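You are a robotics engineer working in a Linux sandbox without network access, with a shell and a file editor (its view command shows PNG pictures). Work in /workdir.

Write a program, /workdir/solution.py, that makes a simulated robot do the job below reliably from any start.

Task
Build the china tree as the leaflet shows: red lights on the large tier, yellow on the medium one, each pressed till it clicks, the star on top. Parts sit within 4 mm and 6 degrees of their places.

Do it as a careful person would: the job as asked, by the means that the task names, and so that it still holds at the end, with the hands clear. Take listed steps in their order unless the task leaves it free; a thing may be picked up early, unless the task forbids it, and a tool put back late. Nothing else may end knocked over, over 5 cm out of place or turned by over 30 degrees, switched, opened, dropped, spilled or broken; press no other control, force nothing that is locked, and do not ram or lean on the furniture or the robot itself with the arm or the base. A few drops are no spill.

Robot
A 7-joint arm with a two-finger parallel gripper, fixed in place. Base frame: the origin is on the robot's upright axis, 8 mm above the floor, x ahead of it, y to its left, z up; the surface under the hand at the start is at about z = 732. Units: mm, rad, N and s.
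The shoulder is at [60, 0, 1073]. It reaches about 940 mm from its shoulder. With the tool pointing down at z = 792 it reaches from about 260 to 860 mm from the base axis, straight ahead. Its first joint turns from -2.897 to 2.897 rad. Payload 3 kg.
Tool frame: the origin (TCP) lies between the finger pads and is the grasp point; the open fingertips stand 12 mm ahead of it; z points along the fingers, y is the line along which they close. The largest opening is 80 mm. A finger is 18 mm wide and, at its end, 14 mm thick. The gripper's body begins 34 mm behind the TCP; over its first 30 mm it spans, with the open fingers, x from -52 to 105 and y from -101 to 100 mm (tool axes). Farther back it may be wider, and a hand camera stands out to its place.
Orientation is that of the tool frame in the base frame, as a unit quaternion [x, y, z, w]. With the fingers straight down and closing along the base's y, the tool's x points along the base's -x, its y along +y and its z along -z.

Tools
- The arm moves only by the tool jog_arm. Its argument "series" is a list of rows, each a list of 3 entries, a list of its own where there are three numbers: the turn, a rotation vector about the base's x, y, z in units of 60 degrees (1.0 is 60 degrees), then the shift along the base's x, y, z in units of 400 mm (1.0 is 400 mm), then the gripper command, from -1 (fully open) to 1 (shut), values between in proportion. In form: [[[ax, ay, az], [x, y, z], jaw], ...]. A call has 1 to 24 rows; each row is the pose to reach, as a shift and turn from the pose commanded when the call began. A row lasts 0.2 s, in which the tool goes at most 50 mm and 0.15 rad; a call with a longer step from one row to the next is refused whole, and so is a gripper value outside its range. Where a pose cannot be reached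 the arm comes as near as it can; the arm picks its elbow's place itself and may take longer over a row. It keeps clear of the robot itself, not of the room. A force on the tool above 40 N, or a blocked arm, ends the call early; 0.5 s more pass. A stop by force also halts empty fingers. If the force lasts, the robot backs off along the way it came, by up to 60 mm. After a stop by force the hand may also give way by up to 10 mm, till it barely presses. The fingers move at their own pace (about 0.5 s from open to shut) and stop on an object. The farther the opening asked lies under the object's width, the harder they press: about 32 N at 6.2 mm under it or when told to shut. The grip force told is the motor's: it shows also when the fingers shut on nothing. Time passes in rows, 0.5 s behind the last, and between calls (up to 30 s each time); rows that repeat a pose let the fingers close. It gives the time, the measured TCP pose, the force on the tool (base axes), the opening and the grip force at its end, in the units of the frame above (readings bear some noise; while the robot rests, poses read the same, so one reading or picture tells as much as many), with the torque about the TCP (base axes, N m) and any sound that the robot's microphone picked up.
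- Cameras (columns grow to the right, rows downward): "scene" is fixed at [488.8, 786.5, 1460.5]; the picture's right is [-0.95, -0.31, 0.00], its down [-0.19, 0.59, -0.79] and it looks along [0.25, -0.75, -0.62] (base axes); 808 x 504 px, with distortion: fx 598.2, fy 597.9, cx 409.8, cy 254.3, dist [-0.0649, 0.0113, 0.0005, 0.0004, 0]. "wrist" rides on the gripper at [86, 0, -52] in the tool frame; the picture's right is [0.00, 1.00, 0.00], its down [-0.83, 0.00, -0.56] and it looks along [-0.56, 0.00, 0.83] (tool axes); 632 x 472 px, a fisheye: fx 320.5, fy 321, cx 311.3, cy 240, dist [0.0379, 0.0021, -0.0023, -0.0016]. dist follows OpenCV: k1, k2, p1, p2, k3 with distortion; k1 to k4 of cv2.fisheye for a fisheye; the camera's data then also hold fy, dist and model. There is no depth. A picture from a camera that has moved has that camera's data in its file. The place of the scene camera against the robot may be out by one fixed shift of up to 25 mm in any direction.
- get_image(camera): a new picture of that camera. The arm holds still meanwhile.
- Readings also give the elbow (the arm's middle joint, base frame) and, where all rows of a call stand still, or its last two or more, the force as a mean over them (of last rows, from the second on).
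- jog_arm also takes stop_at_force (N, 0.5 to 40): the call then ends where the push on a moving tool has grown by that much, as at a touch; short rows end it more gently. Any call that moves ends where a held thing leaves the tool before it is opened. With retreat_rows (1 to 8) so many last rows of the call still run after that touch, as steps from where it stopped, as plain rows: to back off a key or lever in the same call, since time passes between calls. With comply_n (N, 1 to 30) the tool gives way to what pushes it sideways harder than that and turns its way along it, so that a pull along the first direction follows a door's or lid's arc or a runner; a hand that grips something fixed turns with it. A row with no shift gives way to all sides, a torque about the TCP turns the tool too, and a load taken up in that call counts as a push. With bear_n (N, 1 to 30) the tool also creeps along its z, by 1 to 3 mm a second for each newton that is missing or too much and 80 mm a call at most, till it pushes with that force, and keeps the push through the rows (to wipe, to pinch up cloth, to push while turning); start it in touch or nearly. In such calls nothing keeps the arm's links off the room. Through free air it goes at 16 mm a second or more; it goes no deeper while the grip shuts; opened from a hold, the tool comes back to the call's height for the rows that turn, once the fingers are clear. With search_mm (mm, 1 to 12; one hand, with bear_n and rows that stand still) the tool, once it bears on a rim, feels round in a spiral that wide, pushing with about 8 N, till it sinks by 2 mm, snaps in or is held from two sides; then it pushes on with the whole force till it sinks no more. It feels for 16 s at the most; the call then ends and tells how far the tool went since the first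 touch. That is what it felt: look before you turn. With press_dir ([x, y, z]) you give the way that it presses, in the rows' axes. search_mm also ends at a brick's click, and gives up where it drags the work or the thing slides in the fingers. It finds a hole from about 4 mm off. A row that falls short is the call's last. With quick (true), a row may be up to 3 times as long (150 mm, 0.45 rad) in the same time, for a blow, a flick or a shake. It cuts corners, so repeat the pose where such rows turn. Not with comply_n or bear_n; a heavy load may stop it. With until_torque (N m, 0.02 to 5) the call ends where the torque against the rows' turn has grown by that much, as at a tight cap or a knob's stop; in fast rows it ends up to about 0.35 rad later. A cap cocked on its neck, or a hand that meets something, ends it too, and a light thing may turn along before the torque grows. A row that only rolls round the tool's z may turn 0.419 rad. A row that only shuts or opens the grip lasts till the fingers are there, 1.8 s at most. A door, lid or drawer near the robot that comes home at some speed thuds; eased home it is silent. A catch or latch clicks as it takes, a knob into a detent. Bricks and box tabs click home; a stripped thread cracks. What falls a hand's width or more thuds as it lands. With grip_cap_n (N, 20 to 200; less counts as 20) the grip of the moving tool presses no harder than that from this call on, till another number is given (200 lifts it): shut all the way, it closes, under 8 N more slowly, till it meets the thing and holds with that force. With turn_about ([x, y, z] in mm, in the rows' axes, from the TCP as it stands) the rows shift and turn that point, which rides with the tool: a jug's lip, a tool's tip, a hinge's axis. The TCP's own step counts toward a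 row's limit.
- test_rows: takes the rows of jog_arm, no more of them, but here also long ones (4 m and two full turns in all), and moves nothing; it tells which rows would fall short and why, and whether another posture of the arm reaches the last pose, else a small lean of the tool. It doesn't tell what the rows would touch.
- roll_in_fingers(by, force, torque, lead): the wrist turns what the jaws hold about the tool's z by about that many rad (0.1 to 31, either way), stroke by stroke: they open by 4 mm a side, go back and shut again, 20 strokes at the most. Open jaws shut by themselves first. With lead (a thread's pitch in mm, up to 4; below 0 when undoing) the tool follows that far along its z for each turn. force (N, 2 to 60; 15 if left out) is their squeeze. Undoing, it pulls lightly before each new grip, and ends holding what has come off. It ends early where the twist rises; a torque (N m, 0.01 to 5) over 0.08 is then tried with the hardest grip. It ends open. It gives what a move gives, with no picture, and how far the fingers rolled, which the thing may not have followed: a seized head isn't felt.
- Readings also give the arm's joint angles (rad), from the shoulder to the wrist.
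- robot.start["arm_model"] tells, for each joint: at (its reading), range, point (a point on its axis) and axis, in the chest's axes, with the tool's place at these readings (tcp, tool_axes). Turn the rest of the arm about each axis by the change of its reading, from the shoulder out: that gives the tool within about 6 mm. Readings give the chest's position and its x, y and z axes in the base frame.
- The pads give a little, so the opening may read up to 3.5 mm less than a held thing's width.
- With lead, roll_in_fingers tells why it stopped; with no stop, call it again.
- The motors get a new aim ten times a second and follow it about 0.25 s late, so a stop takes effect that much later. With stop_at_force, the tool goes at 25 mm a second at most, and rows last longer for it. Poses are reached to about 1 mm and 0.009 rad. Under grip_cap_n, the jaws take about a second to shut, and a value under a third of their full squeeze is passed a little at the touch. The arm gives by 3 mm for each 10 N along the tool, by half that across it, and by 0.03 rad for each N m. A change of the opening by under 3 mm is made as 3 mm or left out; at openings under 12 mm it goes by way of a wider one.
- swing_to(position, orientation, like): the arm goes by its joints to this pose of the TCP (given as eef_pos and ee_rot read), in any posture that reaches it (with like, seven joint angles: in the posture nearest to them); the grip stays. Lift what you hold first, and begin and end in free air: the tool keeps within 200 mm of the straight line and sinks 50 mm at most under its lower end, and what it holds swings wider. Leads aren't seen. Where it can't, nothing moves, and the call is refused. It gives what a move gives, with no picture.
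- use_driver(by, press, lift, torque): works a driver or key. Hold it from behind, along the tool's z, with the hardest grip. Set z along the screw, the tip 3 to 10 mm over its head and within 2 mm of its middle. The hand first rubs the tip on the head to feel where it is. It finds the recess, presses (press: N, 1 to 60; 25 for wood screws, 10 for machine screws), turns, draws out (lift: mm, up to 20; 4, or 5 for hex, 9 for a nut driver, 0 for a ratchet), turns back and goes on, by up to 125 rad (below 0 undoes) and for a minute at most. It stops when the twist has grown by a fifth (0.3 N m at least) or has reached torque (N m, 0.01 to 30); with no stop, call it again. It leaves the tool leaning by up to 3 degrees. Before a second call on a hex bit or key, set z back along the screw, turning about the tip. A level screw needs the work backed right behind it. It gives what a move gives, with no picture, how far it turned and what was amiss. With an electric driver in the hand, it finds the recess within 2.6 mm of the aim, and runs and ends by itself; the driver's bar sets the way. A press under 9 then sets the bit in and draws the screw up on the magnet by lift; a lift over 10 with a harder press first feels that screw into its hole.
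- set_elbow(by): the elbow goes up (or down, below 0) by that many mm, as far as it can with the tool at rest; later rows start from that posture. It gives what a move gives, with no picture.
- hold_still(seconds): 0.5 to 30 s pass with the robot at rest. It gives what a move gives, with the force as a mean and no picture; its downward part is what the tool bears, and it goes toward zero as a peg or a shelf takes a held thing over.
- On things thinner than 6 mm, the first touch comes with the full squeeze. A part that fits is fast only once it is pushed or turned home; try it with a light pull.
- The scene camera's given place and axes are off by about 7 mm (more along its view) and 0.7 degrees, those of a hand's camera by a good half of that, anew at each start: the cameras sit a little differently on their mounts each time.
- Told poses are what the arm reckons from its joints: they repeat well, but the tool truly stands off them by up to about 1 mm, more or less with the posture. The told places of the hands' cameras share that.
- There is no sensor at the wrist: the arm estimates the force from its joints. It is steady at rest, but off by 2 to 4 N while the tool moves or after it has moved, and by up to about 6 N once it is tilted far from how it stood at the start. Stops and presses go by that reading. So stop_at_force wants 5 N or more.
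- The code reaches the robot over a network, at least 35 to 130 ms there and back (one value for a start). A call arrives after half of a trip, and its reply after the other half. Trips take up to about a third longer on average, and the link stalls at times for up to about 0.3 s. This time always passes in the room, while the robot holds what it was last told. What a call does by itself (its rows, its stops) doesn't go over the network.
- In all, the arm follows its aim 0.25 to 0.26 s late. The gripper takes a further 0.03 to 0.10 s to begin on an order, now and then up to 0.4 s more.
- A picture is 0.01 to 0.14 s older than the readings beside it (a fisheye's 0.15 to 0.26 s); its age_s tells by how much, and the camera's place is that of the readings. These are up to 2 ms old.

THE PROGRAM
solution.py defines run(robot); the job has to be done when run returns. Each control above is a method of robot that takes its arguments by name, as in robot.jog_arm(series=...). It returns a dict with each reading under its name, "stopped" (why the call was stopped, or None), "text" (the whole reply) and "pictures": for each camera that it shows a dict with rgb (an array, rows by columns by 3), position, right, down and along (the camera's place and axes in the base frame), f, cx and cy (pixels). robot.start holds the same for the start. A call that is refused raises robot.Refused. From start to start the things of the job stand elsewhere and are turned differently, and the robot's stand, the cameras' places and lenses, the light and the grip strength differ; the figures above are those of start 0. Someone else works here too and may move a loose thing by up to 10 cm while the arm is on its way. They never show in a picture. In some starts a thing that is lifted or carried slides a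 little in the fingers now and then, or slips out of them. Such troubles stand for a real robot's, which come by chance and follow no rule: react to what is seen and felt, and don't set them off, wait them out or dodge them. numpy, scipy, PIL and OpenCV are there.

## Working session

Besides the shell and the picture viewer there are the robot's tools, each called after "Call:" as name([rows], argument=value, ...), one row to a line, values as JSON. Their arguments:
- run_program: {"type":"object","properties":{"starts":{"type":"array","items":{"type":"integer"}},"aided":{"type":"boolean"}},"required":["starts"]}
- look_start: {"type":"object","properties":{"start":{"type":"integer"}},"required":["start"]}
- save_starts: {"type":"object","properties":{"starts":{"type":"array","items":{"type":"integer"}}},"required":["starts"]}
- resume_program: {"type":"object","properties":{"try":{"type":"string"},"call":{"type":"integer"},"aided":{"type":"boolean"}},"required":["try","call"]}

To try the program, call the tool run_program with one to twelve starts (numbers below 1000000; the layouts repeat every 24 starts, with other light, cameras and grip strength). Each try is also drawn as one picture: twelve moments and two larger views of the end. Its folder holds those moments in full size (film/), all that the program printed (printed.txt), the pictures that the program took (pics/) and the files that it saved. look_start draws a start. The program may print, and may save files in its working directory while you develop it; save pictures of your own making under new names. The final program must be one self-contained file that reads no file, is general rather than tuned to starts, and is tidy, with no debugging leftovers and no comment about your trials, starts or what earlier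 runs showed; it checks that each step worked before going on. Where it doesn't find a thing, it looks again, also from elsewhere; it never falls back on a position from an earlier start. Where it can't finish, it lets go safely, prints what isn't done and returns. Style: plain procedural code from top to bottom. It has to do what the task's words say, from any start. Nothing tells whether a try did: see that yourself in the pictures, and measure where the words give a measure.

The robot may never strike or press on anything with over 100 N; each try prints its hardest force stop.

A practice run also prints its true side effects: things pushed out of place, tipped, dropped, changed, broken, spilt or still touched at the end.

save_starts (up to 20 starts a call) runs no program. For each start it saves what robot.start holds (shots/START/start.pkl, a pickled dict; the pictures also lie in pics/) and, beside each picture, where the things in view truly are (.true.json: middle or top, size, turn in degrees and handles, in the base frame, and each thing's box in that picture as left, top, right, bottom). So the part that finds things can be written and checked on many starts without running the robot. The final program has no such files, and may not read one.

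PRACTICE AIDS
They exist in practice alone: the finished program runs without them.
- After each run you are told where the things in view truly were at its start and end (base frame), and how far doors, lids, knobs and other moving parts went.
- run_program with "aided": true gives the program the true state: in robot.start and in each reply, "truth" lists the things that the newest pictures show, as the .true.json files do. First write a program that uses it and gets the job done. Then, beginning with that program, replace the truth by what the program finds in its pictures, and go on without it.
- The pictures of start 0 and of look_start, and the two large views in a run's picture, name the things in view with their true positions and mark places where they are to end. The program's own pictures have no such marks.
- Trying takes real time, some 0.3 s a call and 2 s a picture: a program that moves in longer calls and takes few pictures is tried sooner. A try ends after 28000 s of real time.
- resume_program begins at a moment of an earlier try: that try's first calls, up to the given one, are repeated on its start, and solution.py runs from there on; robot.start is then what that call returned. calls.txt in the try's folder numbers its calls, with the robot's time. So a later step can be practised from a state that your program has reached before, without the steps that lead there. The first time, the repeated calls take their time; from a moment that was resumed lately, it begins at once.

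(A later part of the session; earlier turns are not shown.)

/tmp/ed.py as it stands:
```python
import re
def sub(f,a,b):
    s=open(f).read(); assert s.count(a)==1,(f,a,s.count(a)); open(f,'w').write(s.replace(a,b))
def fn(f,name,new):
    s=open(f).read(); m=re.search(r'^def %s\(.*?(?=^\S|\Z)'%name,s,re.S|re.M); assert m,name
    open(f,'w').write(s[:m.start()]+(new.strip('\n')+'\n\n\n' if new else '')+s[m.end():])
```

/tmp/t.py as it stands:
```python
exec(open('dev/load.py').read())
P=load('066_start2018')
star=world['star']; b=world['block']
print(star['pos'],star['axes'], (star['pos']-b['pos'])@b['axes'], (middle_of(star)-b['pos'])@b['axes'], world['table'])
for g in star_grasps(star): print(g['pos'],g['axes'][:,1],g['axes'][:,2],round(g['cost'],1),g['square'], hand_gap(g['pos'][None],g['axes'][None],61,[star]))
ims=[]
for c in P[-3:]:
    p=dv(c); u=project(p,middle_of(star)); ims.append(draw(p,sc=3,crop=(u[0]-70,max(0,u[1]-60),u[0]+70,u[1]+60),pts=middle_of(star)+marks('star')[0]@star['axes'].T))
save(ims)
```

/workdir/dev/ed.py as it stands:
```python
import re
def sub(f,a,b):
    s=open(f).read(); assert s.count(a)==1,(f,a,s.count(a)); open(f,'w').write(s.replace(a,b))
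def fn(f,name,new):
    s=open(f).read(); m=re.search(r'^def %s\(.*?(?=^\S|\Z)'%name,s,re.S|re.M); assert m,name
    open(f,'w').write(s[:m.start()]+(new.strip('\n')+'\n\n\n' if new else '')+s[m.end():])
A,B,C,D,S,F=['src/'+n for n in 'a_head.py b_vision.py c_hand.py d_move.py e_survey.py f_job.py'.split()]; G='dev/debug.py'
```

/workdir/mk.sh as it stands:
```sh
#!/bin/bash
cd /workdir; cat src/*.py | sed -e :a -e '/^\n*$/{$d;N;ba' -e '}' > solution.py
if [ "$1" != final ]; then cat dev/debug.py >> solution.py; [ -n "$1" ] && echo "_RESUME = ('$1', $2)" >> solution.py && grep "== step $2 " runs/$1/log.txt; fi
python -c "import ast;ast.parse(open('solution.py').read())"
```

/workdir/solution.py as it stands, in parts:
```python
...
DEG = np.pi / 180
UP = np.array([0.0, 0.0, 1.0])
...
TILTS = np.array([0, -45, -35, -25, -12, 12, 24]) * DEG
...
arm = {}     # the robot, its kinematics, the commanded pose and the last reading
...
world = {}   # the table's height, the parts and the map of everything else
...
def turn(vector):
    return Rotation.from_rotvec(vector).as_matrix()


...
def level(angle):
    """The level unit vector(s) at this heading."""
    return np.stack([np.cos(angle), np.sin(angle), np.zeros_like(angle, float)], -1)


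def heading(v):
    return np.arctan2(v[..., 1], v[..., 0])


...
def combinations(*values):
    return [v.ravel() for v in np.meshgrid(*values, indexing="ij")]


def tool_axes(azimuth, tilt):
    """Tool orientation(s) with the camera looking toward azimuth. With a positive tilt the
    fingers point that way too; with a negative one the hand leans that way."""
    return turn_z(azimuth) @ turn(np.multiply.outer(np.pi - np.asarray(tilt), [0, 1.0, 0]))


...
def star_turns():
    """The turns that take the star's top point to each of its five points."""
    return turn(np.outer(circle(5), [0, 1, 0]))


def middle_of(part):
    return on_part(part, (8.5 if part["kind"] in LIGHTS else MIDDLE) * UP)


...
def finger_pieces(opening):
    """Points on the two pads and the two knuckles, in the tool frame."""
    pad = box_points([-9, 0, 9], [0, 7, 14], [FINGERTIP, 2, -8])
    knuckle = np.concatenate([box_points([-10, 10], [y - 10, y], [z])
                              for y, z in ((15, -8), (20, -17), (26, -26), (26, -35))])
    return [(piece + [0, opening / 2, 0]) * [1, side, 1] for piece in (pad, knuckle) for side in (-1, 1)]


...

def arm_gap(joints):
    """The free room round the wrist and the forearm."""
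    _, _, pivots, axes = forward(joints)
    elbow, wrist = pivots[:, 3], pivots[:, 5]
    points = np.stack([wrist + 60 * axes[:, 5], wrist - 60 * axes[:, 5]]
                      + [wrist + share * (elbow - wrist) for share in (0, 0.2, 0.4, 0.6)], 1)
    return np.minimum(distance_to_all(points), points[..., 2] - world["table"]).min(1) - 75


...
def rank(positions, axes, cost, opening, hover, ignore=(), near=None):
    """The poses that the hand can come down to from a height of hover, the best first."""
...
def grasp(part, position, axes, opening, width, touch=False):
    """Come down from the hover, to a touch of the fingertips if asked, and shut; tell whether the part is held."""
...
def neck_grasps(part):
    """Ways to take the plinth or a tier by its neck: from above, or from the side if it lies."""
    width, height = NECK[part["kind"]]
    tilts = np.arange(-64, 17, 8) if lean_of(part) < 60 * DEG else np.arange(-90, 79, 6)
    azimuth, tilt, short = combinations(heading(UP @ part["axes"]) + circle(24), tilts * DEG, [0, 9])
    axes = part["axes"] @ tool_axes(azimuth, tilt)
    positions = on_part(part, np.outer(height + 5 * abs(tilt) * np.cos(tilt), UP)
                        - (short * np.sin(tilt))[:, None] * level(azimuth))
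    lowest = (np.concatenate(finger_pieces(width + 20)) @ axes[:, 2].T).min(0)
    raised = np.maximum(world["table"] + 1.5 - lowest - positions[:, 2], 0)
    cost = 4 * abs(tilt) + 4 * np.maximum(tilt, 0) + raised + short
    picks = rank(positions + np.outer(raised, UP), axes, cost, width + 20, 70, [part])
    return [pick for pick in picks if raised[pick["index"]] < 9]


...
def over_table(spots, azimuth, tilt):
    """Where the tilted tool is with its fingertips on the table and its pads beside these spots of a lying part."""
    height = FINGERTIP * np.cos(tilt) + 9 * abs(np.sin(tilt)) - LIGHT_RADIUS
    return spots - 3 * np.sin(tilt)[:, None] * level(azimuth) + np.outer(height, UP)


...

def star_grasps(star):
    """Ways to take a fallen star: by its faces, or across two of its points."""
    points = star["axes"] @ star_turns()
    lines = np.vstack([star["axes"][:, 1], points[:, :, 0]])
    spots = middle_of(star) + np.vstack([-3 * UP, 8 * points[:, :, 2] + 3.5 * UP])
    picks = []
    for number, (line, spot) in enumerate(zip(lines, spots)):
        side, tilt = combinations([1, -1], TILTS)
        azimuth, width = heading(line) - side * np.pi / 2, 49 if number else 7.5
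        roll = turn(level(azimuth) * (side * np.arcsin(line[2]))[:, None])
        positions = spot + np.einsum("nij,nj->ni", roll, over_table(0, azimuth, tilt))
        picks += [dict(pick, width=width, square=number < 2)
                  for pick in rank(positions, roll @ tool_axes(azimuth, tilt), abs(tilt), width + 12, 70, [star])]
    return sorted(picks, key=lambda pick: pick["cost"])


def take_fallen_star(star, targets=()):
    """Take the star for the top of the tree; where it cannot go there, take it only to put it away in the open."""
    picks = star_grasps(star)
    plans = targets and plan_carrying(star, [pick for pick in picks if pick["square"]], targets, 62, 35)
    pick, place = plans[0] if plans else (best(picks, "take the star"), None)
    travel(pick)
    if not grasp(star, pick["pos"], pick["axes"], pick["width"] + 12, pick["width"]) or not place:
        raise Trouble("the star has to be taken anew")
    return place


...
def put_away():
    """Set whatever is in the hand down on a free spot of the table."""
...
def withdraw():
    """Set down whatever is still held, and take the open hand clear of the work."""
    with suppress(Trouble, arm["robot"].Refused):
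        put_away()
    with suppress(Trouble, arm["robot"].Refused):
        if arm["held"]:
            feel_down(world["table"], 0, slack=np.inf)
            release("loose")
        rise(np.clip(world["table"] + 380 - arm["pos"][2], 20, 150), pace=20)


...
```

View /workdir/v/s.png

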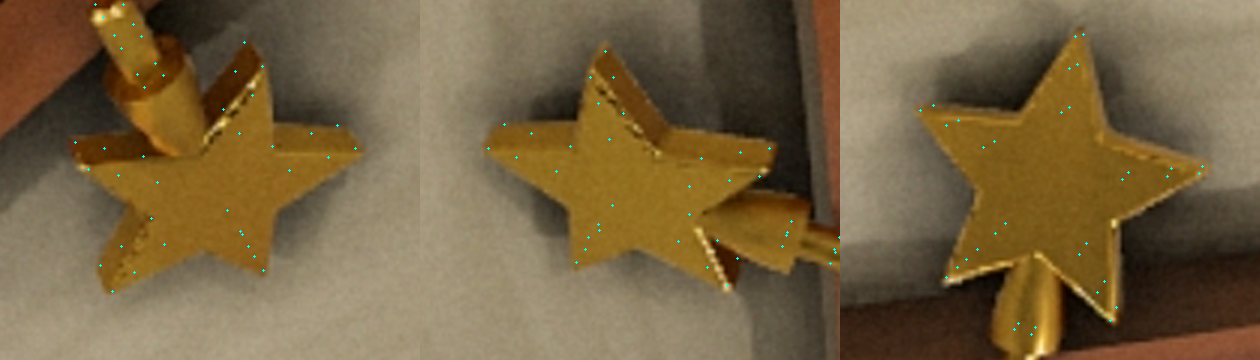

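```bash
cd /workdir && python - <<'EOF'
import sys; sys.path.insert(0,'dev')
from ed import *
sub(C, '''def arm_gap(joints):''', '''def lift_needed(positions, axes, opening):
    """How far each pose has to be raised for the fingers to clear the table."""
    lowest = positions[:, 2] + (np.concatenate(finger_pieces(opening)) @ axes[:, 2].T).min(0)
    return np.maximum(world["table"] + 1.5 - lowest, 0)


def arm_gap(joints):''')
sub(F, '''    lowest = (np.concatenate(finger_pieces(width + 20)) @ axes[:, 2].T).min(0)
    raised = np.maximum(world["table"] + 1.5 - lowest - positions[:, 2], 0)
''', '''    raised = lift_needed(positions, axes, width + 20)
''')
fn(F, 'star_grasps', '''
def star_grasps(star):
    """Ways to take a fallen star: by its faces, or across two of its points, squarely or with a more level hand."""
    points = star["axes"] @ star_turns()
    lines = np.vstack([star["axes"][:, 1], points[:, :, 0]])
    spots = middle_of(star) + np.vstack([-3 * UP, 8 * points[:, :, 2] + 3 * UP])
    picks = []
    for number, (line, spot) in enumerate(zip(lines, spots)):
        slope, width = np.arcsin(line[2]), 49 if number else 7.5
        side, tilt, askew = combinations([1, -1], TILTS, [0, np.clip(slope, -20 * DEG, 20 * DEG)])
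        azimuth = heading(line) - side * np.pi / 2
        roll = turn(level(azimuth) * (side * (slope - askew))[:, None])
        axes = roll @ tool_axes(azimuth, tilt)
        positions = spot + np.einsum("nij,nj->ni", roll, over_table(np.outer(abs(askew), -width / 2 * UP), azimuth, tilt))
        raised = lift_needed(positions, axes, width + 12)
        poses = rank(positions + np.outer(raised, UP), axes, abs(tilt) + 5 * abs(askew), width + 12, 70, [star])
        picks += [dict(pose, width=width, square=number < 2 and abs(askew[pose["index"]]) < 3 * DEG)
                  for pose in poses if raised[pose["index"]] < 3]
    return sorted(picks, key=lambda pick: pick["cost"])
''')
sub(F, '''    if not grasp(star, pick["pos"], pick["axes"], pick["width"] + 12, pick["width"]) or not place:
        raise''', '''    if not grasp(star, pick["pos"], pick["axes"], pick["width"] + 12, pick["width"]):
        arm["refused"].append(pick["joints"])
    if not arm["held"] or not place:
        raise''')
sub(F, '''    with suppress(Trouble, arm["robot"].Refused):
        put_away()''', '''    with suppress(Trouble, arm["robot"].Refused, ValueError):
        put_away()''')
sub(F, '''        positions = spot + np.einsum("nij,nj->ni", roll, over_table(np.outer(abs(askew), -width / 2 * UP), azimuth, tilt))
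''', '''        lower_end = np.outer(abs(askew), -width / 2 * UP)
        positions = spot + np.einsum("nij,nj->ni", roll, over_table(lower_end, azimuth, tilt))
''')
EOF
awk 'length>120' src/*.py; python /tmp/t.py | sed -n 4,9p; ./mk.sh 064_start2018 5; echo "_LOOP = 8" >> solution.py
```

```text
[580.31 381.62 763.  ] [ 0.45 -0.9   0.  ] [-0. -0. -1.] 1.8 False [14.78]
[580.87 381.89 764.6 ] [ 0.45 -0.9   0.  ] [-0.19 -0.09 -0.98] 1.9 False [14.28]
[581.4  382.16 765.6 ] [ 0.45 -0.9   0.  ] [-0.36 -0.18 -0.91] 2.0 False [13.06]
[579.75 381.34 764.6 ] [ 0.45 -0.9   0.  ] [ 0.19  0.09 -0.98] 2.1 False [12.75]
[580.31 381.62 763.  ] [-0.45  0.9   0.  ] [ 0.  0. -1.] 2.3 False [14.78]
[580.87 381.89 764.6 ] [-0.45  0.9   0.  ] [-0.19 -0.09 -0.98] 2.4 False [14.28]
 583 == step 5 the star
```

Call:
resume_program(try="066_start2018", call=699, aided=true)

```text
start 2018: the program ran to its end; ended at 2391 s after 733 calls; force stops 0; side effects: none; picture: runs/067_start2018/film.png
truly, at the start (base frame, mm): china tree plinth middle [244.0, 488.0, 793.0], turned 121.0 degrees; large tree tier middle [151.0, 766.0, 788.0], turned -132.0 degrees; medium tree tier middle [625.0, 656.0, 786.0], turned 137.0 degrees; small tree tier middle [762.0, 350.0, 791.0], turned -72.0 degrees; tree star middle [557.0, 295.0, 790.0], turned -48.0 degrees; red tree light middle [263.0, 284.0, 755.0], turned -73.0 degrees; red tree light middle [313.0, 314.0, 755.0], turned 28.0 degrees; red tree light middle [605.0, 506.0, 755.0], turned 117.0 degrees; red tree light middle [402.0, 538.0, 755.0], turned -47.0 degrees; yellow tree light middle [457.0, 551.0, 755.0], turned 55.0 degrees; yellow tree light middle [615.0, 374.0, 755.0], turned -31.0 degrees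; yellow tree light middle [398.0, 328.0, 755.0], turned 89.0 degrees; yellow tree light middle [467.0, 279.0, 755.0], turned -66.0 degrees
truly, at the end (base frame, mm): large tree tier middle [244.0, 487.0, 822.0], turned -110.0 degrees; medium tree tier middle [244.0, 487.0, 878.0], turned 70.0 degrees; small tree tier middle [243.0, 488.0, 937.0], turned -19.0 degrees; tree star middle [243.0, 488.0, 1000.0], turned 160.0 degrees; red tree light middle [163.0, 449.0, 816.0], turned 159.0 degrees; red tree light middle [206.0, 568.0, 816.0], turned 63.0 degrees; red tree light middle [281.0, 406.0, 816.0], turned -49.0 degrees; red tree light middle [324.0, 525.0, 816.0], turned -19.0 degrees; yellow tree light middle [185.0, 508.0, 874.0], turned 166.0 degrees; yellow tree light middle [265.0, 546.0, 874.0], turned 23.0 degrees; yellow tree light middle [223.0, 429.0, 874.0], turned -68.0 degrees; yellow tree light middle [302.0, 466.0, 874.0], turned 0.0 degrees
the star: the star part cannot be taken from the block
the star: the star has to be taken anew
the star: the star has to be taken anew
the star: the star has to be taken anew
the star: the star has to be taken anew
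The tree is built.
```

```bash
cd /workdir && grep -e 'STAR held' -e '!!' -e RESULT -e 'grasp star' -e '12 12' -e 'in hand' runs/067_start2018/log.txt | grep -v ' 20 7.50' | sed 's/  */ /g' | cut -c1-190
```

```text
 4 !! take_from_block star@[556. 296.2 769.1]/-48.4/0.1 pose[556. 296.2 800.1] q[ 0.5 0.4 0. 2.1 0. 0.6 -1.8] c0.3 7.50 Trouble('the star part cannot be taken from the block')
 42 grasp star@[548.4 369.6 770. ]/20.9/109.8 [580.1 381.7 763. ] 61 49 -> True 
 42 !! take_fallen_star star@[548.4 369.6 770. ]/20.9/109.8 Trouble('the star has to be taken anew')
 90 grasp star@[583.9 385. 754.8]/28.3/92.0 [615.4 402.3 765.1] 61 49 -> True 
 95 STAR held star@[ 243.1 487.9 1014. ]/-109.9/0.1 true[-0.1 0.1 -0.5] y-109.0 t0 [-36.1 0.2 10.4] [ 1. -0. 0.] 48.0
 97 feel_down 1014.20 12 12 2.00 -> 1.00 
 105 RESULT [([243.0, 488.0, 937.0], -20.0, 0), ([243.0, 488.0, 1000.0], -109.0, 0)]
 148 grasp star@[550.8 291.6 781.9]/-160.9/3.7 [550.6 293.7 813. ] 19.50 7.50 -> True 
 152 feel_down 1009.62 12 12 2.00 -> 0.38 
 158 RESULT [([243.0, 488.0, 937.0], -20.0, 0), ([243.0, 488.0, 1000.0], -110.0, 0)]
 208 grasp star@[555.5 255.9 775.4]/-77.5/116.3 [562.5 224.4 763. ] 61 49 -> True 
 208 !! take_fallen_star star@[555.5 255.9 775.4]/-77.5/116.3 Trouble('the star has to be taken anew')
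 256 grasp star@[478.2 231.9 754.8]/-61.3/91.6 [499.6 208.5 765.1] 61 49 -> True 
 256 !! take_fallen_star star@[478.2 231.9 754.8]/-61.3/91.6 Trouble('the star has to be taken anew')
 304 grasp star@[469.7 223.1 754.6]/-61.1/92.0 [486.9 191.5 764.6] 61 49 -> True 
 309 STAR held star@[ 242.7 487.2 1013.8]/-109.8/0.3 true[ 0.2 -0.3 -0.3] y-111.0 t0 [-35.9 -0.1 9.9] [1. 0. 0.] 48.0
 311 feel_down 1014.08 12 12 2.00 -> 0.62 
 319 RESULT [([243.0, 488.0, 937.0], -20.0, 0), ([243.0, 488.0, 1000.0], -111.0, 0)]
 369 grasp star@[679.4 387.6 761.3]/-139.1/71.8 [659.2 369.4 774.7] 19.50 7.50 -> True 
 374 feel_down 1008.02 12 12 2.00 -> 0.58 
 380 RESULT [([243.0, 488.0, 937.0], -19.0, 0), ([243.0, 488.0, 1000.0], -110.0, 0)]
 430 grasp star@[534.2 274.1 775.1]/-139.3/92.9 [513.1 255.7 776.7] 19.50 7.50 -> True 
 435 feel_down 1006.08 12 12 2.00 -> 0.02 
 443 RESULT [([243.0, 488.0, 937.0], -19.0, 0), ([243.0, 488.0, 1000.0], 160.0, 0)]
 486 grasp star@[557.3 295. 769.1]/125.9/0.2 [557.3 295.1 814.2] 61 49 -> True 
 490 STAR held star@[ 243.7 487.3 1013.5]/160.0/0.2 true[ 0.4 -0.3 -0. ] y160.0 t0 [-0.3 0. 45. ] [ 0. -0. -1.] 48.0
 492 feel_down 1023.54 12 12 2.00 -> 0.46 
 498 RESULT [([243.0, 488.0, 937.0], -19.0, 0), ([243.0, 488.0, 1000.0], 160.0, 0)]
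 548 grasp star@[692.3 152.5 754.8]/140.1/91.8 [664.5 175.4 764.8] 61 49 -> True 
 553 STAR held star@[ 242.7 488.2 1013.7]/69.8/0.1 true[ 0.3 -0.2 -0.2] y71.0 t1 [35.7 -0. 10.4] [-1. -0. 0.] 48.0
 555 feel_down 1013.88 12 12 2.00 -> 1.22 
 563 RESULT [([243.0, 488.0, 937.0], -19.0, 0), ([243.0, 488.0, 1000.0], 71.0, 0)]
 613 grasp star@[602. 372.3 755.3]/-59.3/91.6 [624.1 349.8 764.7] 61 49 -> True 
 613 !! take_fallen_star star@[602. 372.3 755.3]/-59.3/91.6 Trouble('the star has to be taken anew')
 661 grasp star@[620. 397.5 755.2]/-58.7/92.2 [638.5 366.6 764.6] 61 49 -> True 
 666 STAR held star@[ 242.7 486.8 1013.6]/-109.8/0.4 true[ 0.3 0.1 -0.1] y69.0 t1 [-35.8 -0.1 9.6] [1. 0. 0.] 48.0
 668 feel_down 1013.98 12 12 2.00 -> 0.72 
 676 RESULT [([243.0, 488.0, 937.0], -19.0, 0), ([243.0, 487.0, 1000.0], 69.0, 0)]
 719 grasp star@[555.4 295.8 769.4]/76.0/2.4 [556.8 295.4 814.5] 61 49 -> True 
 723 STAR held star@[ 243.8 487.1 1013.6]/160.2/0.0 true[ 0.2 0.9 -0.1] y160.0 t3 [-1.5 0. 45. ] [ 0. -0. -1.] 48.0
 726 feel_down 1023.57 12 12 2.00 -> 0.63 
```

```bash
cd /workdir && ./mk.sh final && rm -rf /tmp/src_068 && cp -r src /tmp/src_068 && cp solution.py /tmp/final_068.py && wc -l solution.py && awk 'length>120' solution.py; grep -n -i -e truth -e 'open(' -e pickle -e '_log' -e debug solution.py; python - <<'EOF'
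import ast,re
s=open('solution.py').read(); t=ast.parse(s)
names=[n.name for n in t.body if isinstance(n,(ast.FunctionDef,ast.ClassDef))]+[x.id for n in t.body if isinstance(n,ast.Assign) for x in n.targets if isinstance(x,ast.Name)]
print('unused',[n for n in names if len(re.findall(r'\b'+n+r'\b',s))<2])
EOF
python -m pyflakes solution.py 2>/dev/null; diff /tmp/final_059.py solution.py | grep -c '^[<>]'
```

```text
1857 solution.py
unused ['run']
116
```

Call:
run_program(starts=[3000,3001,3002,3003,3004,3005,3006,3007,3008,3009,3010,3011])

```text
start 3000: the program ran to its end; ended at 1071 s after 679 calls; force stops 1, the hardest at 40 N; side effects: none; picture: runs/068_start3000/film.png
truly, at the start (base frame, mm): china tree plinth middle [677.0, 57.0, 786.0], turned -90.0 degrees; large tree tier middle [680.0, 318.0, 781.0], turned 12.0 degrees; medium tree tier middle [701.0, -122.0, 779.0], turned -89.0 degrees; small tree tier middle [680.0, -352.0, 784.0], turned -41.0 degrees; tree star middle [542.0, -241.0, 783.0], turned -95.0 degrees; red tree light middle [512.0, -334.0, 748.0], turned 40.0 degrees; red tree light middle [868.0, -222.0, 748.0], turned 155.0 degrees; red tree light middle [406.0, -123.0, 748.0], turned -153.0 degrees; red tree light middle [537.0, 87.0, 748.0], turned 133.0 degrees; yellow tree light middle [824.0, 62.0, 748.0], turned -166.0 degrees; yellow tree light middle [472.0, 16.0, 748.0], turned -60.0 degrees; yellow tree light middle [558.0, 146.0, 748.0], turned -128.0 degrees; yellow tree light middle [443.0, -277.0, 748.0], turned 172.0 degrees; drilled teak block middle [549.0, -159.0, 752.0], turned -95.0 degrees
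truly, at the end (base frame, mm): china tree plinth middle [677.0, 57.0, 786.0], turned -90.0 degrees; large tree tier middle [676.0, 57.0, 815.0], turned 5.0 degrees; medium tree tier middle [676.0, 57.0, 871.0], turned -85.0 degrees; small tree tier middle [676.0, 56.0, 930.0], turned 5.0 degrees; tree star middle [677.0, 56.0, 993.0], turned -85.0 degrees; red tree light middle [744.0, 0.0, 809.0], turned -119.0 degrees; red tree light middle [619.0, -11.0, 809.0], turned 180.0 degrees; red tree light middle [733.0, 125.0, 809.0], turned 64.0 degrees; red tree light middle [608.0, 114.0, 809.0], turned 110.0 degrees; yellow tree light middle [671.0, 118.0, 867.0], turned 10.0 degrees; yellow tree light middle [614.0, 51.0, 867.0], turned 172.0 degrees; yellow tree light middle [682.0, -5.0, 867.0], turned -121.0 degrees; yellow tree light middle [738.0, 62.0, 867.0], turned -40.0 degrees
the large tier with the red lights: the red part slipped out of the fingers
The tree is built.

start 3001: the program ran to its end; ended at 996 s after 597 calls; force stops 1, the hardest at 40 N; side effects: none; picture: runs/068_start3001/film.png
truly, at the start (base frame, mm): china tree plinth middle [473.0, 671.0, 793.0], turned -33.0 degrees; large tree tier middle [248.0, 835.0, 788.0], turned -88.0 degrees; medium tree tier middle [660.0, 583.0, 786.0], turned -36.0 degrees; small tree tier middle [761.0, 325.0, 791.0], turned 84.0 degrees; tree star middle [598.0, 362.0, 790.0], turned -44.0 degrees; red tree light middle [316.0, 493.0, 755.0], turned -167.0 degrees; red tree light middle [404.0, 483.0, 755.0], turned 135.0 degrees; red tree light middle [422.0, 335.0, 755.0], turned 78.0 degrees; red tree light middle [470.0, 372.0, 755.0], turned 48.0 degrees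; yellow tree light middle [351.0, 380.0, 755.0], turned -24.0 degrees; yellow tree light middle [327.0, 643.0, 755.0], turned 61.0 degrees; yellow tree light middle [734.0, 489.0, 755.0], turned -126.0 degrees; yellow tree light middle [600.0, 283.0, 755.0], turned 42.0 degrees
truly, at the end (base frame, mm): china tree plinth middle [451.0, 636.0, 793.0], turned -33.0 degrees; large tree tier middle [451.0, 636.0, 822.0], turned -122.0 degrees; medium tree tier middle [452.0, 635.0, 878.0], turned -122.0 degrees; small tree tier middle [452.0, 634.0, 937.0], turned 104.0 degrees; tree star middle [452.0, 633.0, 1000.0], turned -32.0 degrees; red tree light middle [470.0, 549.0, 816.0], turned -114.0 degrees; red tree light middle [537.0, 655.0, 816.0], turned 44.0 degrees; red tree light middle [364.0, 616.0, 816.0], turned 147.0 degrees; red tree light middle [431.0, 722.0, 816.0], turned 59.0 degrees; yellow tree light middle [418.0, 582.0, 874.0], turned -95.0 degrees; yellow tree light middle [399.0, 668.0, 874.0], turned 110.0 degrees; yellow tree light middle [485.0, 687.0, 874.0], turned 12.0 degrees; yellow tree light middle [504.0, 602.0, 874.0], turned 15.0 degrees
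The tree is built.

start 3002: the program ran to its end; ended at 953 s after 609 calls; force stops 1, the hardest at 40 N; side effects: none; picture: runs/068_start3002/film.png
truly, at the start (base frame, mm): china tree plinth middle [244.0, 488.0, 782.0], turned 122.0 degrees; large tree tier middle [150.0, 767.0, 777.0], turned -132.0 degrees; medium tree tier middle [625.0, 656.0, 775.0], turned 137.0 degrees; small tree tier middle [762.0, 350.0, 780.0], turned -72.0 degrees; tree star middle [557.0, 295.0, 778.0], turned -48.0 degrees; red tree light middle [263.0, 284.0, 744.0], turned -73.0 degrees; red tree light middle [313.0, 314.0, 744.0], turned 28.0 degrees; red tree light middle [605.0, 506.0, 744.0], turned 117.0 degrees; red tree light middle [402.0, 538.0, 744.0], turned -47.0 degrees; yellow tree light middle [457.0, 551.0, 744.0], turned 55.0 degrees; yellow tree light middle [614.0, 374.0, 744.0], turned -31.0 degrees; yellow tree light middle [397.0, 328.0, 744.0], turned 89.0 degrees; yellow tree light middle [467.0, 279.0, 744.0], turned -66.0 degrees; drilled teak block middle [503.0, 357.0, 748.0], turned -48.0 degrees
truly, at the end (base frame, mm): china tree plinth middle [244.0, 488.0, 782.0], turned 122.0 degrees; large tree tier middle [243.0, 487.0, 811.0], turned -111.0 degrees; medium tree tier middle [244.0, 488.0, 867.0], turned -21.0 degrees; small tree tier middle [245.0, 488.0, 926.0], turned -21.0 degrees; tree star middle [245.0, 488.0, 988.0], turned -21.0 degrees; red tree light middle [279.0, 406.0, 805.0], turned -37.0 degrees; red tree light middle [162.0, 451.0, 805.0], turned 167.0 degrees; red tree light middle [325.0, 523.0, 805.0], turned -20.0 degrees; red tree light middle [207.0, 568.0, 805.0], turned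 121.0 degrees; yellow tree light middle [186.0, 510.0, 863.0], turned 76.0 degrees; yellow tree light middle [267.0, 545.0, 863.0], turned 113.0 degrees; yellow tree light middle [222.0, 430.0, 864.0], turned -37.0 degrees; yellow tree light middle [302.0, 465.0, 863.0], turned -65.0 degrees; drilled teak block middle [503.0, 357.0, 748.0], turned -48.0 degrees
The tree is built.

start 3003: the program ran to its end; ended at 1024 s after 655 calls; force stops 0; side effects: none; picture: runs/068_start3003/film.png
truly, at the start (base frame, mm): china tree plinth middle [291.0, 582.0, 774.0], turned 155.0 degrees; large tree tier middle [118.0, 803.0, 769.0], turned -54.0 degrees; medium tree tier middle [545.0, 548.0, 767.0], turned -35.0 degrees; small tree tier middle [619.0, 407.0, 772.0], turned -40.0 degrees; tree star middle [520.0, 347.0, 771.0], turned -40.0 degrees; red tree light middle [371.0, 686.0, 736.0], turned 154.0 degrees; red tree light middle [731.0, 377.0, 736.0], turned -117.0 degrees; red tree light middle [345.0, 272.0, 736.0], turned 84.0 degrees; red tree light middle [728.0, 459.0, 736.0], turned -119.0 degrees; yellow tree light middle [382.0, 337.0, 736.0], turned 48.0 degrees; yellow tree light middle [460.0, 728.0, 736.0], turned -66.0 degrees; yellow tree light middle [405.0, 757.0, 736.0], turned -156.0 degrees; yellow tree light middle [706.0, 325.0, 736.0], turned 60.0 degrees
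truly, at the end (base frame, mm): china tree plinth middle [291.0, 582.0, 774.0], turned 155.0 degrees; large tree tier middle [290.0, 581.0, 803.0], turned -22.0 degrees; medium tree tier middle [290.0, 580.0, 859.0], turned -21.0 degrees; small tree tier middle [291.0, 579.0, 918.0], turned -22.0 degrees; tree star middle [291.0, 580.0, 981.0], turned -21.0 degrees; red tree light middle [372.0, 616.0, 797.0], turned 69.0 degrees; red tree light middle [325.0, 499.0, 797.0], turned 0.0 degrees; red tree light middle [208.0, 547.0, 797.0], turned 165.0 degrees; red tree light middle [256.0, 663.0, 797.0], turned 113.0 degrees; yellow tree light middle [348.0, 557.0, 855.0], turned -58.0 degrees; yellow tree light middle [232.0, 603.0, 855.0], turned 166.0 degrees; yellow tree light middle [267.0, 522.0, 855.0], turned -49.0 degrees; yellow tree light middle [312.0, 638.0, 855.0], turned 26.0 degrees
the large tier with the red lights: the yellow part slipped out of the fingers
The tree is built.

start 3004: the program ran to its end; ended at 993 s after 610 calls; force stops 0; side effects: none; picture: runs/068_start3004/film.png
truly, at the start (base frame, mm): china tree plinth middle [705.0, 135.0, 789.0], turned 174.0 degrees; large tree tier middle [679.0, 463.0, 784.0], turned 50.0 degrees; medium tree tier middle [707.0, -97.0, 782.0], turned 84.0 degrees; small tree tier middle [713.0, -255.0, 787.0], turned -95.0 degrees; tree star middle [554.0, -169.0, 786.0], turned -94.0 degrees; red tree light middle [419.0, -136.0, 751.0], turned 170.0 degrees; red tree light middle [541.0, 180.0, 751.0], turned -87.0 degrees; red tree light middle [574.0, -272.0, 751.0], turned 85.0 degrees; red tree light middle [626.0, -276.0, 751.0], turned -60.0 degrees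; yellow tree light middle [799.0, 19.0, 751.0], turned 41.0 degrees; yellow tree light middle [485.0, -266.0, 751.0], turned -123.0 degrees; yellow tree light middle [368.0, 20.0, 751.0], turned 0.0 degrees; yellow tree light middle [574.0, 147.0, 751.0], turned -83.0 degrees; drilled teak block middle [560.0, -87.0, 755.0], turned -94.0 degrees
truly, at the end (base frame, mm): china tree plinth middle [705.0, 135.0, 789.0], turned 174.0 degrees; large tree tier middle [705.0, 135.0, 818.0], turned 102.0 degrees; medium tree tier middle [704.0, 135.0, 874.0], turned 102.0 degrees; small tree tier middle [705.0, 134.0, 933.0], turned -78.0 degrees; tree star middle [705.0, 133.0, 996.0], turned -78.0 degrees; red tree light middle [657.0, 60.0, 812.0], turned -49.0 degrees; red tree light middle [630.0, 183.0, 812.0], turned 117.0 degrees; red tree light middle [780.0, 87.0, 812.0], turned -78.0 degrees; red tree light middle [753.0, 210.0, 812.0], turned 54.0 degrees; yellow tree light middle [691.0, 195.0, 870.0], turned 110.0 degrees; yellow tree light middle [765.0, 148.0, 870.0], turned -32.0 degrees; yellow tree light middle [643.0, 121.0, 870.0], turned -138.0 degrees; yellow tree light middle [717.0, 74.0, 870.0], turned -40.0 degrees; china tree leaflet middle [980.0, 298.0, 878.0], turned -97.0 degrees
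The tree is built.

start 3005: the program ran to its end; ended at 962 s after 616 calls; force stops 1, the hardest at 40 N; side effects: none; picture: runs/068_start3005/film.png
truly, at the start (base frame, mm): china tree plinth middle [460.0, 523.0, 792.0], turned -52.0 degrees; large tree tier middle [213.0, 644.0, 788.0], turned -121.0 degrees; medium tree tier middle [655.0, 419.0, 786.0], turned -48.0 degrees; small tree tier middle [786.0, 325.0, 791.0], turned 33.0 degrees; tree star middle [572.0, 238.0, 789.0], turned -52.0 degrees; red tree light middle [404.0, 384.0, 755.0], turned 2.0 degrees; red tree light middle [593.0, 321.0, 755.0], turned -61.0 degrees; red tree light middle [620.0, 198.0, 755.0], turned 20.0 degrees; red tree light middle [303.0, 362.0, 755.0], turned -42.0 degrees; yellow tree light middle [617.0, 640.0, 755.0], turned -131.0 degrees; yellow tree light middle [407.0, 666.0, 755.0], turned 117.0 degrees; yellow tree light middle [280.0, 430.0, 755.0], turned -101.0 degrees; yellow tree light middle [356.0, 438.0, 755.0], turned 26.0 degrees; drilled teak block middle [521.0, 303.0, 759.0], turned -52.0 degrees
truly, at the end (base frame, mm): large tree tier middle [460.0, 524.0, 822.0], turned -128.0 degrees; medium tree tier middle [460.0, 524.0, 878.0], turned -38.0 degrees; small tree tier middle [460.0, 524.0, 937.0], turned 52.0 degrees; tree star middle [460.0, 524.0, 999.0], turned -38.0 degrees; red tree light middle [449.0, 612.0, 816.0], turned 29.0 degrees; red tree light middle [471.0, 436.0, 816.0], turned -98.0 degrees; red tree light middle [548.0, 535.0, 816.0], turned 9.0 degrees; red tree light middle [372.0, 513.0, 816.0], turned 157.0 degrees; yellow tree light middle [410.0, 562.0, 874.0], turned 157.0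 degrees; yellow tree light middle [498.0, 573.0, 874.0], turned 97.0 degrees; yellow tree light middle [509.0, 486.0, 874.0], turned -82.0 degrees; yellow tree light middle [422.0, 475.0, 874.0], turned -54.0 degrees
The tree is built.

start 3006: the program ran to its end; ended at 965 s after 610 calls; force stops 0; side effects: none; picture: runs/068_start3006/film.png
truly, at the start (base frame, mm): china tree plinth middle [697.0, 268.0, 777.0], turned -85.0 degrees; large tree tier middle [634.0, 538.0, 772.0], turned 114.0 degrees; medium tree tier middle [788.0, 3.0, 770.0], turned 179.0 degrees; small tree tier middle [576.0, -219.0, 775.0], turned -11.0 degrees; tree star middle [566.0, -66.0, 774.0], turned -90.0 degrees; red tree light middle [521.0, 155.0, 739.0], turned 16.0 degrees; red tree light middle [554.0, 265.0, 739.0], turned 114.0 degrees; red tree light middle [551.0, 218.0, 739.0], turned 172.0 degrees; red tree light middle [702.0, -150.0, 739.0], turned 37.0 degrees; yellow tree light middle [396.0, 96.0, 739.0], turned -27.0 degrees; yellow tree light middle [748.0, -126.0, 739.0], turned -79.0 degrees; yellow tree light middle [792.0, 128.0, 739.0], turned -42.0 degrees; yellow tree light middle [711.0, -178.0, 739.0], turned -82.0 degrees; drilled teak block middle [567.0, 16.0, 743.0], turned -90.0 degrees
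truly, at the end (base frame, mm): china tree plinth middle [697.0, 268.0, 777.0], turned -85.0 degrees; large tree tier middle [696.0, 268.0, 806.0], turned 112.0 degrees; medium tree tier middle [696.0, 268.0, 862.0], turned -158.0 degrees; small tree tier middle [695.0, 268.0, 921.0], turned 23.0 degrees; tree star middle [695.0, 268.0, 984.0], turned -68.0 degrees; red tree light middle [731.0, 350.0, 800.0], turned -8.0 degrees; red tree light middle [662.0, 186.0, 800.0], turned -38.0 degrees; red tree light middle [614.0, 302.0, 800.0], turned 127.0 degrees; red tree light middle [779.0, 234.0, 800.0], turned -96.0 degrees; yellow tree light middle [672.0, 325.0, 858.0], turned 86.0 degrees; yellow tree light middle [719.0, 210.0, 858.0], turned -16.0 degrees; yellow tree light middle [638.0, 244.0, 858.0], turned -76.0 degrees; yellow tree light middle [753.0, 292.0, 858.0], turned 37.0 degrees; china tree leaflet middle [928.0, 444.0, 866.0], turned -100.0 degrees
The tree is built.

start 3007: the program ran to its end; ended at 971 s after 612 calls; force stops 0; side effects: none; picture: runs/068_start3007/film.png
truly, at the start (base frame, mm): china tree plinth middle [607.0, 207.0, 784.0], turned -85.0 degrees; large tree tier middle [614.0, 443.0, 780.0], turned -79.0 degrees; medium tree tier middle [838.0, 125.0, 778.0], turned -114.0 degrees; small tree tier middle [799.0, -102.0, 783.0], turned 130.0 degrees; tree star middle [579.0, -96.0, 781.0], turned -86.0 degrees; red tree light middle [423.0, 35.0, 747.0], turned 76.0 degrees; red tree light middle [407.0, -38.0, 747.0], turned 11.0 degrees; red tree light middle [707.0, -205.0, 747.0], turned -57.0 degrees; red tree light middle [433.0, -96.0, 747.0], turned 101.0 degrees; yellow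 tree light middle [488.0, -50.0, 747.0], turned 39.0 degrees; yellow tree light middle [499.0, 164.0, 747.0], turned 108.0 degrees; yellow tree light middle [489.0, 15.0, 747.0], turned 69.0 degrees; yellow tree light middle [703.0, 55.0, 747.0], turned -73.0 degrees
truly, at the end (base frame, mm): large tree tier middle [606.0, 207.0, 814.0], turned -69.0 degrees; medium tree tier middle [606.0, 207.0, 870.0], turned -69.0 degrees; small tree tier middle [606.0, 207.0, 929.0], turned 156.0 degrees; tree star middle [606.0, 206.0, 991.0], turned -69.0 degrees; red tree light middle [642.0, 288.0, 808.0], turned -2.0 degrees; red tree light middle [569.0, 125.0, 808.0], turned -85.0 degrees; red tree light middle [687.0, 170.0, 808.0], turned 6.0 degrees; red tree light middle [525.0, 243.0, 808.0], turned 125.0 degrees; yellow tree light middle [664.0, 229.0, 866.0], turned 67.0 degrees; yellow tree light middle [548.0, 185.0, 866.0], turned -116.0 degrees; yellow tree light middle [628.0, 149.0, 866.0], turned -61.0 degrees; yellow tree light middle [584.0, 265.0, 866.0], turned 116.0 degrees
The tree is built.

start 3008: the program ran to its end; ended at 1062 s after 654 calls; force stops 0; side effects: none; picture: runs/068_start3008/film.png
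truly, at the start (base frame, mm): china tree plinth middle [482.0, 673.0, 793.0], turned 37.0 degrees; large tree tier middle [179.0, 794.0, 788.0], turned 143.0 degrees; medium tree tier middle [625.0, 558.0, 786.0], turned -38.0 degrees; small tree tier middle [777.0, 473.0, 791.0], turned 129.0 degrees; tree star middle [615.0, 374.0, 790.0], turned -38.0 degrees; red tree light middle [330.0, 632.0, 756.0], turned 106.0 degrees; red tree light middle [300.0, 471.0, 756.0], turned 174.0 degrees; red tree light middle [237.0, 557.0, 756.0], turned 25.0 degrees; red tree light middle [353.0, 548.0, 756.0], turned 144.0 degrees; yellow tree light middle [385.0, 491.0, 756.0], turned 19.0 degrees; yellow tree light middle [425.0, 242.0, 756.0], turned -61.0 degrees; yellow tree light middle [529.0, 317.0, 756.0], turned 137.0 degrees; yellow tree light middle [354.0, 400.0, 756.0], turned -100.0 degrees
truly, at the end (base frame, mm): china tree plinth middle [461.0, 637.0, 793.0], turned 37.0 degrees; large tree tier middle [460.0, 637.0, 822.0], turned -122.0 degrees; medium tree tier middle [460.0, 637.0, 878.0], turned -32.0 degrees; small tree tier middle [460.0, 636.0, 937.0], turned 149.0 degrees; tree star middle [460.0, 636.0, 1000.0], turned -33.0 degrees; red tree light middle [440.0, 724.0, 816.0], turned 88.0 degrees; red tree light middle [547.0, 657.0, 816.0], turned 50.0 degrees; red tree light middle [480.0, 550.0, 816.0], turned -128.0 degrees; red tree light middle [373.0, 618.0, 816.0], turned 125.0 degrees; yellow tree light middle [493.0, 689.0, 874.0], turned 103.0 degrees; yellow tree light middle [408.0, 670.0, 874.0], turned 89.0 degrees; yellow tree light middle [513.0, 604.0, 874.0], turned 13.0 degrees; yellow tree light middle [427.0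, 584.0, 875.0], turned -140.0 degrees
the large tier with the red lights: the large part slipped out of the fingers
the large tier with the red lights: the red part slipped out of the fingers
The tree is built.

start 3009: the program ran to its end; ended at 1026 s after 632 calls; force stops 0; side effects: none; picture: runs/068_start3009/film.png
truly, at the start (base frame, mm): china tree plinth middle [415.0, 604.0, 787.0], turned -48.0 degrees; large tree tier middle [200.0, 764.0, 782.0], turned -43.0 degrees; medium tree tier middle [633.0, 448.0, 780.0], turned -45.0 degrees; small tree tier middle [388.0, 248.0, 785.0], turned -76.0 degrees; tree star middle [564.0, 256.0, 784.0], turned -50.0 degrees; red tree light middle [748.0, 269.0, 749.0], turned 92.0 degrees; red tree light middle [618.0, 271.0, 749.0], turned 47.0 degrees; red tree light middle [687.0, 321.0, 749.0], turned 137.0 degrees; red tree light middle [369.0, 469.0, 749.0], turned 89.0 degrees; yellow tree light middle [515.0, 144.0, 749.0], turned 52.0 degrees; yellow tree light middle [581.0, 622.0, 749.0], turned 165.0 degrees; yellow tree light middle [661.0, 202.0, 749.0], turned -112.0 degrees; yellow tree light middle [409.0, 414.0, 749.0], turned 61.0 degrees; drilled teak block middle [512.0, 319.0, 753.0], turned -50.0 degrees
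truly, at the end (base frame, mm): china tree plinth middle [415.0, 604.0, 787.0], turned -48.0 degrees; large tree tier middle [415.0, 603.0, 816.0], turned -31.0 degrees; medium tree tier middle [414.0, 603.0, 872.0], turned -30.0 degrees; small tree tier middle [415.0, 602.0, 931.0], turned -75.0 degrees; tree star middle [415.0, 602.0, 994.0], turned -30.0 degrees; red tree light middle [393.0, 689.0, 810.0], turned 148.0 degrees; red tree light middle [329.0, 581.0, 810.0], turned -120.0 degrees; red tree light middle [501.0, 625.0, 810.0], turned -30.0 degrees; red tree light middle [437.0, 517.0, 810.0], turned -1.0 degrees; yellow tree light middle [468.0, 571.0, 868.0], turned -73.0 degrees; yellow tree light middle [361.0, 634.0, 868.0], turned 73.0 degrees; yellow tree light middle [383.0, 549.0, 868.0], turned -92.0 degrees; yellow tree light middle [446.0, 656.0, 868.0], turned 15.0 degrees; china tree leaflet middle [559.0, 904.0, 876.0], turned -49.0 degrees
The tree is built.

start 3010: the program ran to its end; ended at 1019 s after 642 calls; force stops 1, the hardest at 40 N; side effects: none; picture: runs/068_start3010/film.png
truly, at the start (base frame, mm): china tree plinth middle [358.0, 638.0, 790.0], turned -42.0 degrees; large tree tier middle [136.0, 798.0, 785.0], turned 137.0 degrees; medium tree tier middle [541.0, 577.0, 783.0], turned -41.0 degrees; small tree tier middle [527.0, 253.0, 788.0], turned 42.0 degrees; tree star middle [495.0, 371.0, 787.0], turned -43.0 degrees; red tree light middle [678.0, 492.0, 752.0], turned 45.0 degrees; red tree light middle [243.0, 682.0, 752.0], turned 176.0 degrees; red tree light middle [707.0, 421.0, 752.0], turned -112.0 degrees; red tree light middle [190.0, 577.0, 752.0], turned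 12.0 degrees; yellow tree light middle [608.0, 400.0, 752.0], turned -144.0 degrees; yellow tree light middle [410.0, 750.0, 752.0], turned 136.0 degrees; yellow tree light middle [268.0, 501.0, 752.0], turned 119.0 degrees; yellow tree light middle [245.0, 405.0, 752.0], turned 94.0 degrees; drilled teak block middle [435.0, 427.0, 756.0], turned -43.0 degrees
truly, at the end (base frame, mm): china tree plinth middle [358.0, 638.0, 790.0], turned -42.0 degrees; large tree tier middle [358.0, 638.0, 819.0], turned 155.0 degrees; medium tree tier middle [358.0, 639.0, 875.0], turned -26.0 degrees; small tree tier middle [359.0, 638.0, 934.0], turned 65.0 degrees; tree star middle [359.0, 638.0, 997.0], turned -25.0 degrees; red tree light middle [388.0, 554.0, 813.0], turned -25.0 degrees; red tree light middle [442.0, 668.0, 813.0], turned -26.0 degrees; red tree light middle [274.0, 609.0, 813.0], turned -148.0 degrees; red tree light middle [328.0, 722.0, 813.0], turned 79.0 degrees; yellow tree light middle [385.0, 695.0, 871.0], turned 79.0 degrees; yellow tree light middle [302.0, 666.0, 871.0], turned 126.0 degrees; yellow tree light middle [331.0, 583.0, 871.0], turned -41.0 degrees; yellow tree light middle [414.0, 612.0, 871.0], turned 28.0 degrees; drilled teak block middle [435.0, 427.0, 756.0], turned -43.0 degrees
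the medium tier with the yellow lights: the hand was held up (stopped in row 2: the force on the tool passed its limit at 40 N (the readings are from after the stop); the commanded pose is now the measured one)
The tree is built.

start 3011: the program ran to its end; ended at 982 s after 600 calls; force stops 0; side effects: none; picture: runs/068_start3011/film.png
truly, at the start (base frame, mm): china tree plinth middle [642.0, 206.0, 790.0], turned -94.0 degrees; large tree tier middle [637.0, 514.0, 786.0], turned -50.0 degrees; medium tree tier middle [809.0, 14.0, 784.0], turned -93.0 degrees; small tree tier middle [670.0, -170.0, 789.0], turned 75.0 degrees; tree star middle [509.0, -100.0, 787.0], turned -88.0 degrees; red tree light middle [612.0, 36.0, 753.0], turned -51.0 degrees; red tree light middle [757.0, 186.0, 753.0], turned 120.0 degrees; red tree light middle [466.0, 244.0, 753.0], turned 162.0 degrees; red tree light middle [535.0, 255.0, 753.0], turned 111.0 degrees; yellow tree light middle [480.0, 294.0, 753.0], turned -99.0 degrees; yellow tree light middle [835.0, 206.0, 753.0], turned -29.0 degrees; yellow tree light middle [792.0, 256.0, 753.0], turned -17.0 degrees; yellow tree light middle [824.0, -148.0, 753.0], turned 77.0 degrees; drilled teak block middle [507.0, -18.0, 757.0], turned -88.0 degrees
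truly, at the end (base frame, mm): large tree tier middle [641.0, 206.0, 820.0], turned -71.0 degrees; medium tree tier middle [640.0, 205.0, 876.0], turned -71.0 degrees; small tree tier middle [641.0, 205.0, 935.0], turned 109.0 degrees; tree star middle [641.0, 204.0, 997.0], turned -70.0 degrees; red tree light middle [561.0, 245.0, 814.0], turned -175.0 degrees; red tree light middle [603.0, 126.0, 814.0], turned -105.0 degrees; red tree light middle [722.0, 167.0, 814.0], turned -72.0 degrees; red tree light middle [680.0, 286.0, 814.0], turned 19.0 degrees; yellow tree light middle [699.0, 226.0, 872.0], turned 68.0 degrees; yellow tree light middle [620.0, 264.0, 872.0], turned 52.0 degrees; yellow tree light middle [581.0, 185.0, 872.0], turned -133.0 degrees; yellow tree light middle [661.0, 147.0, 872.0], turned -115.0 degrees
The tree is built.
```

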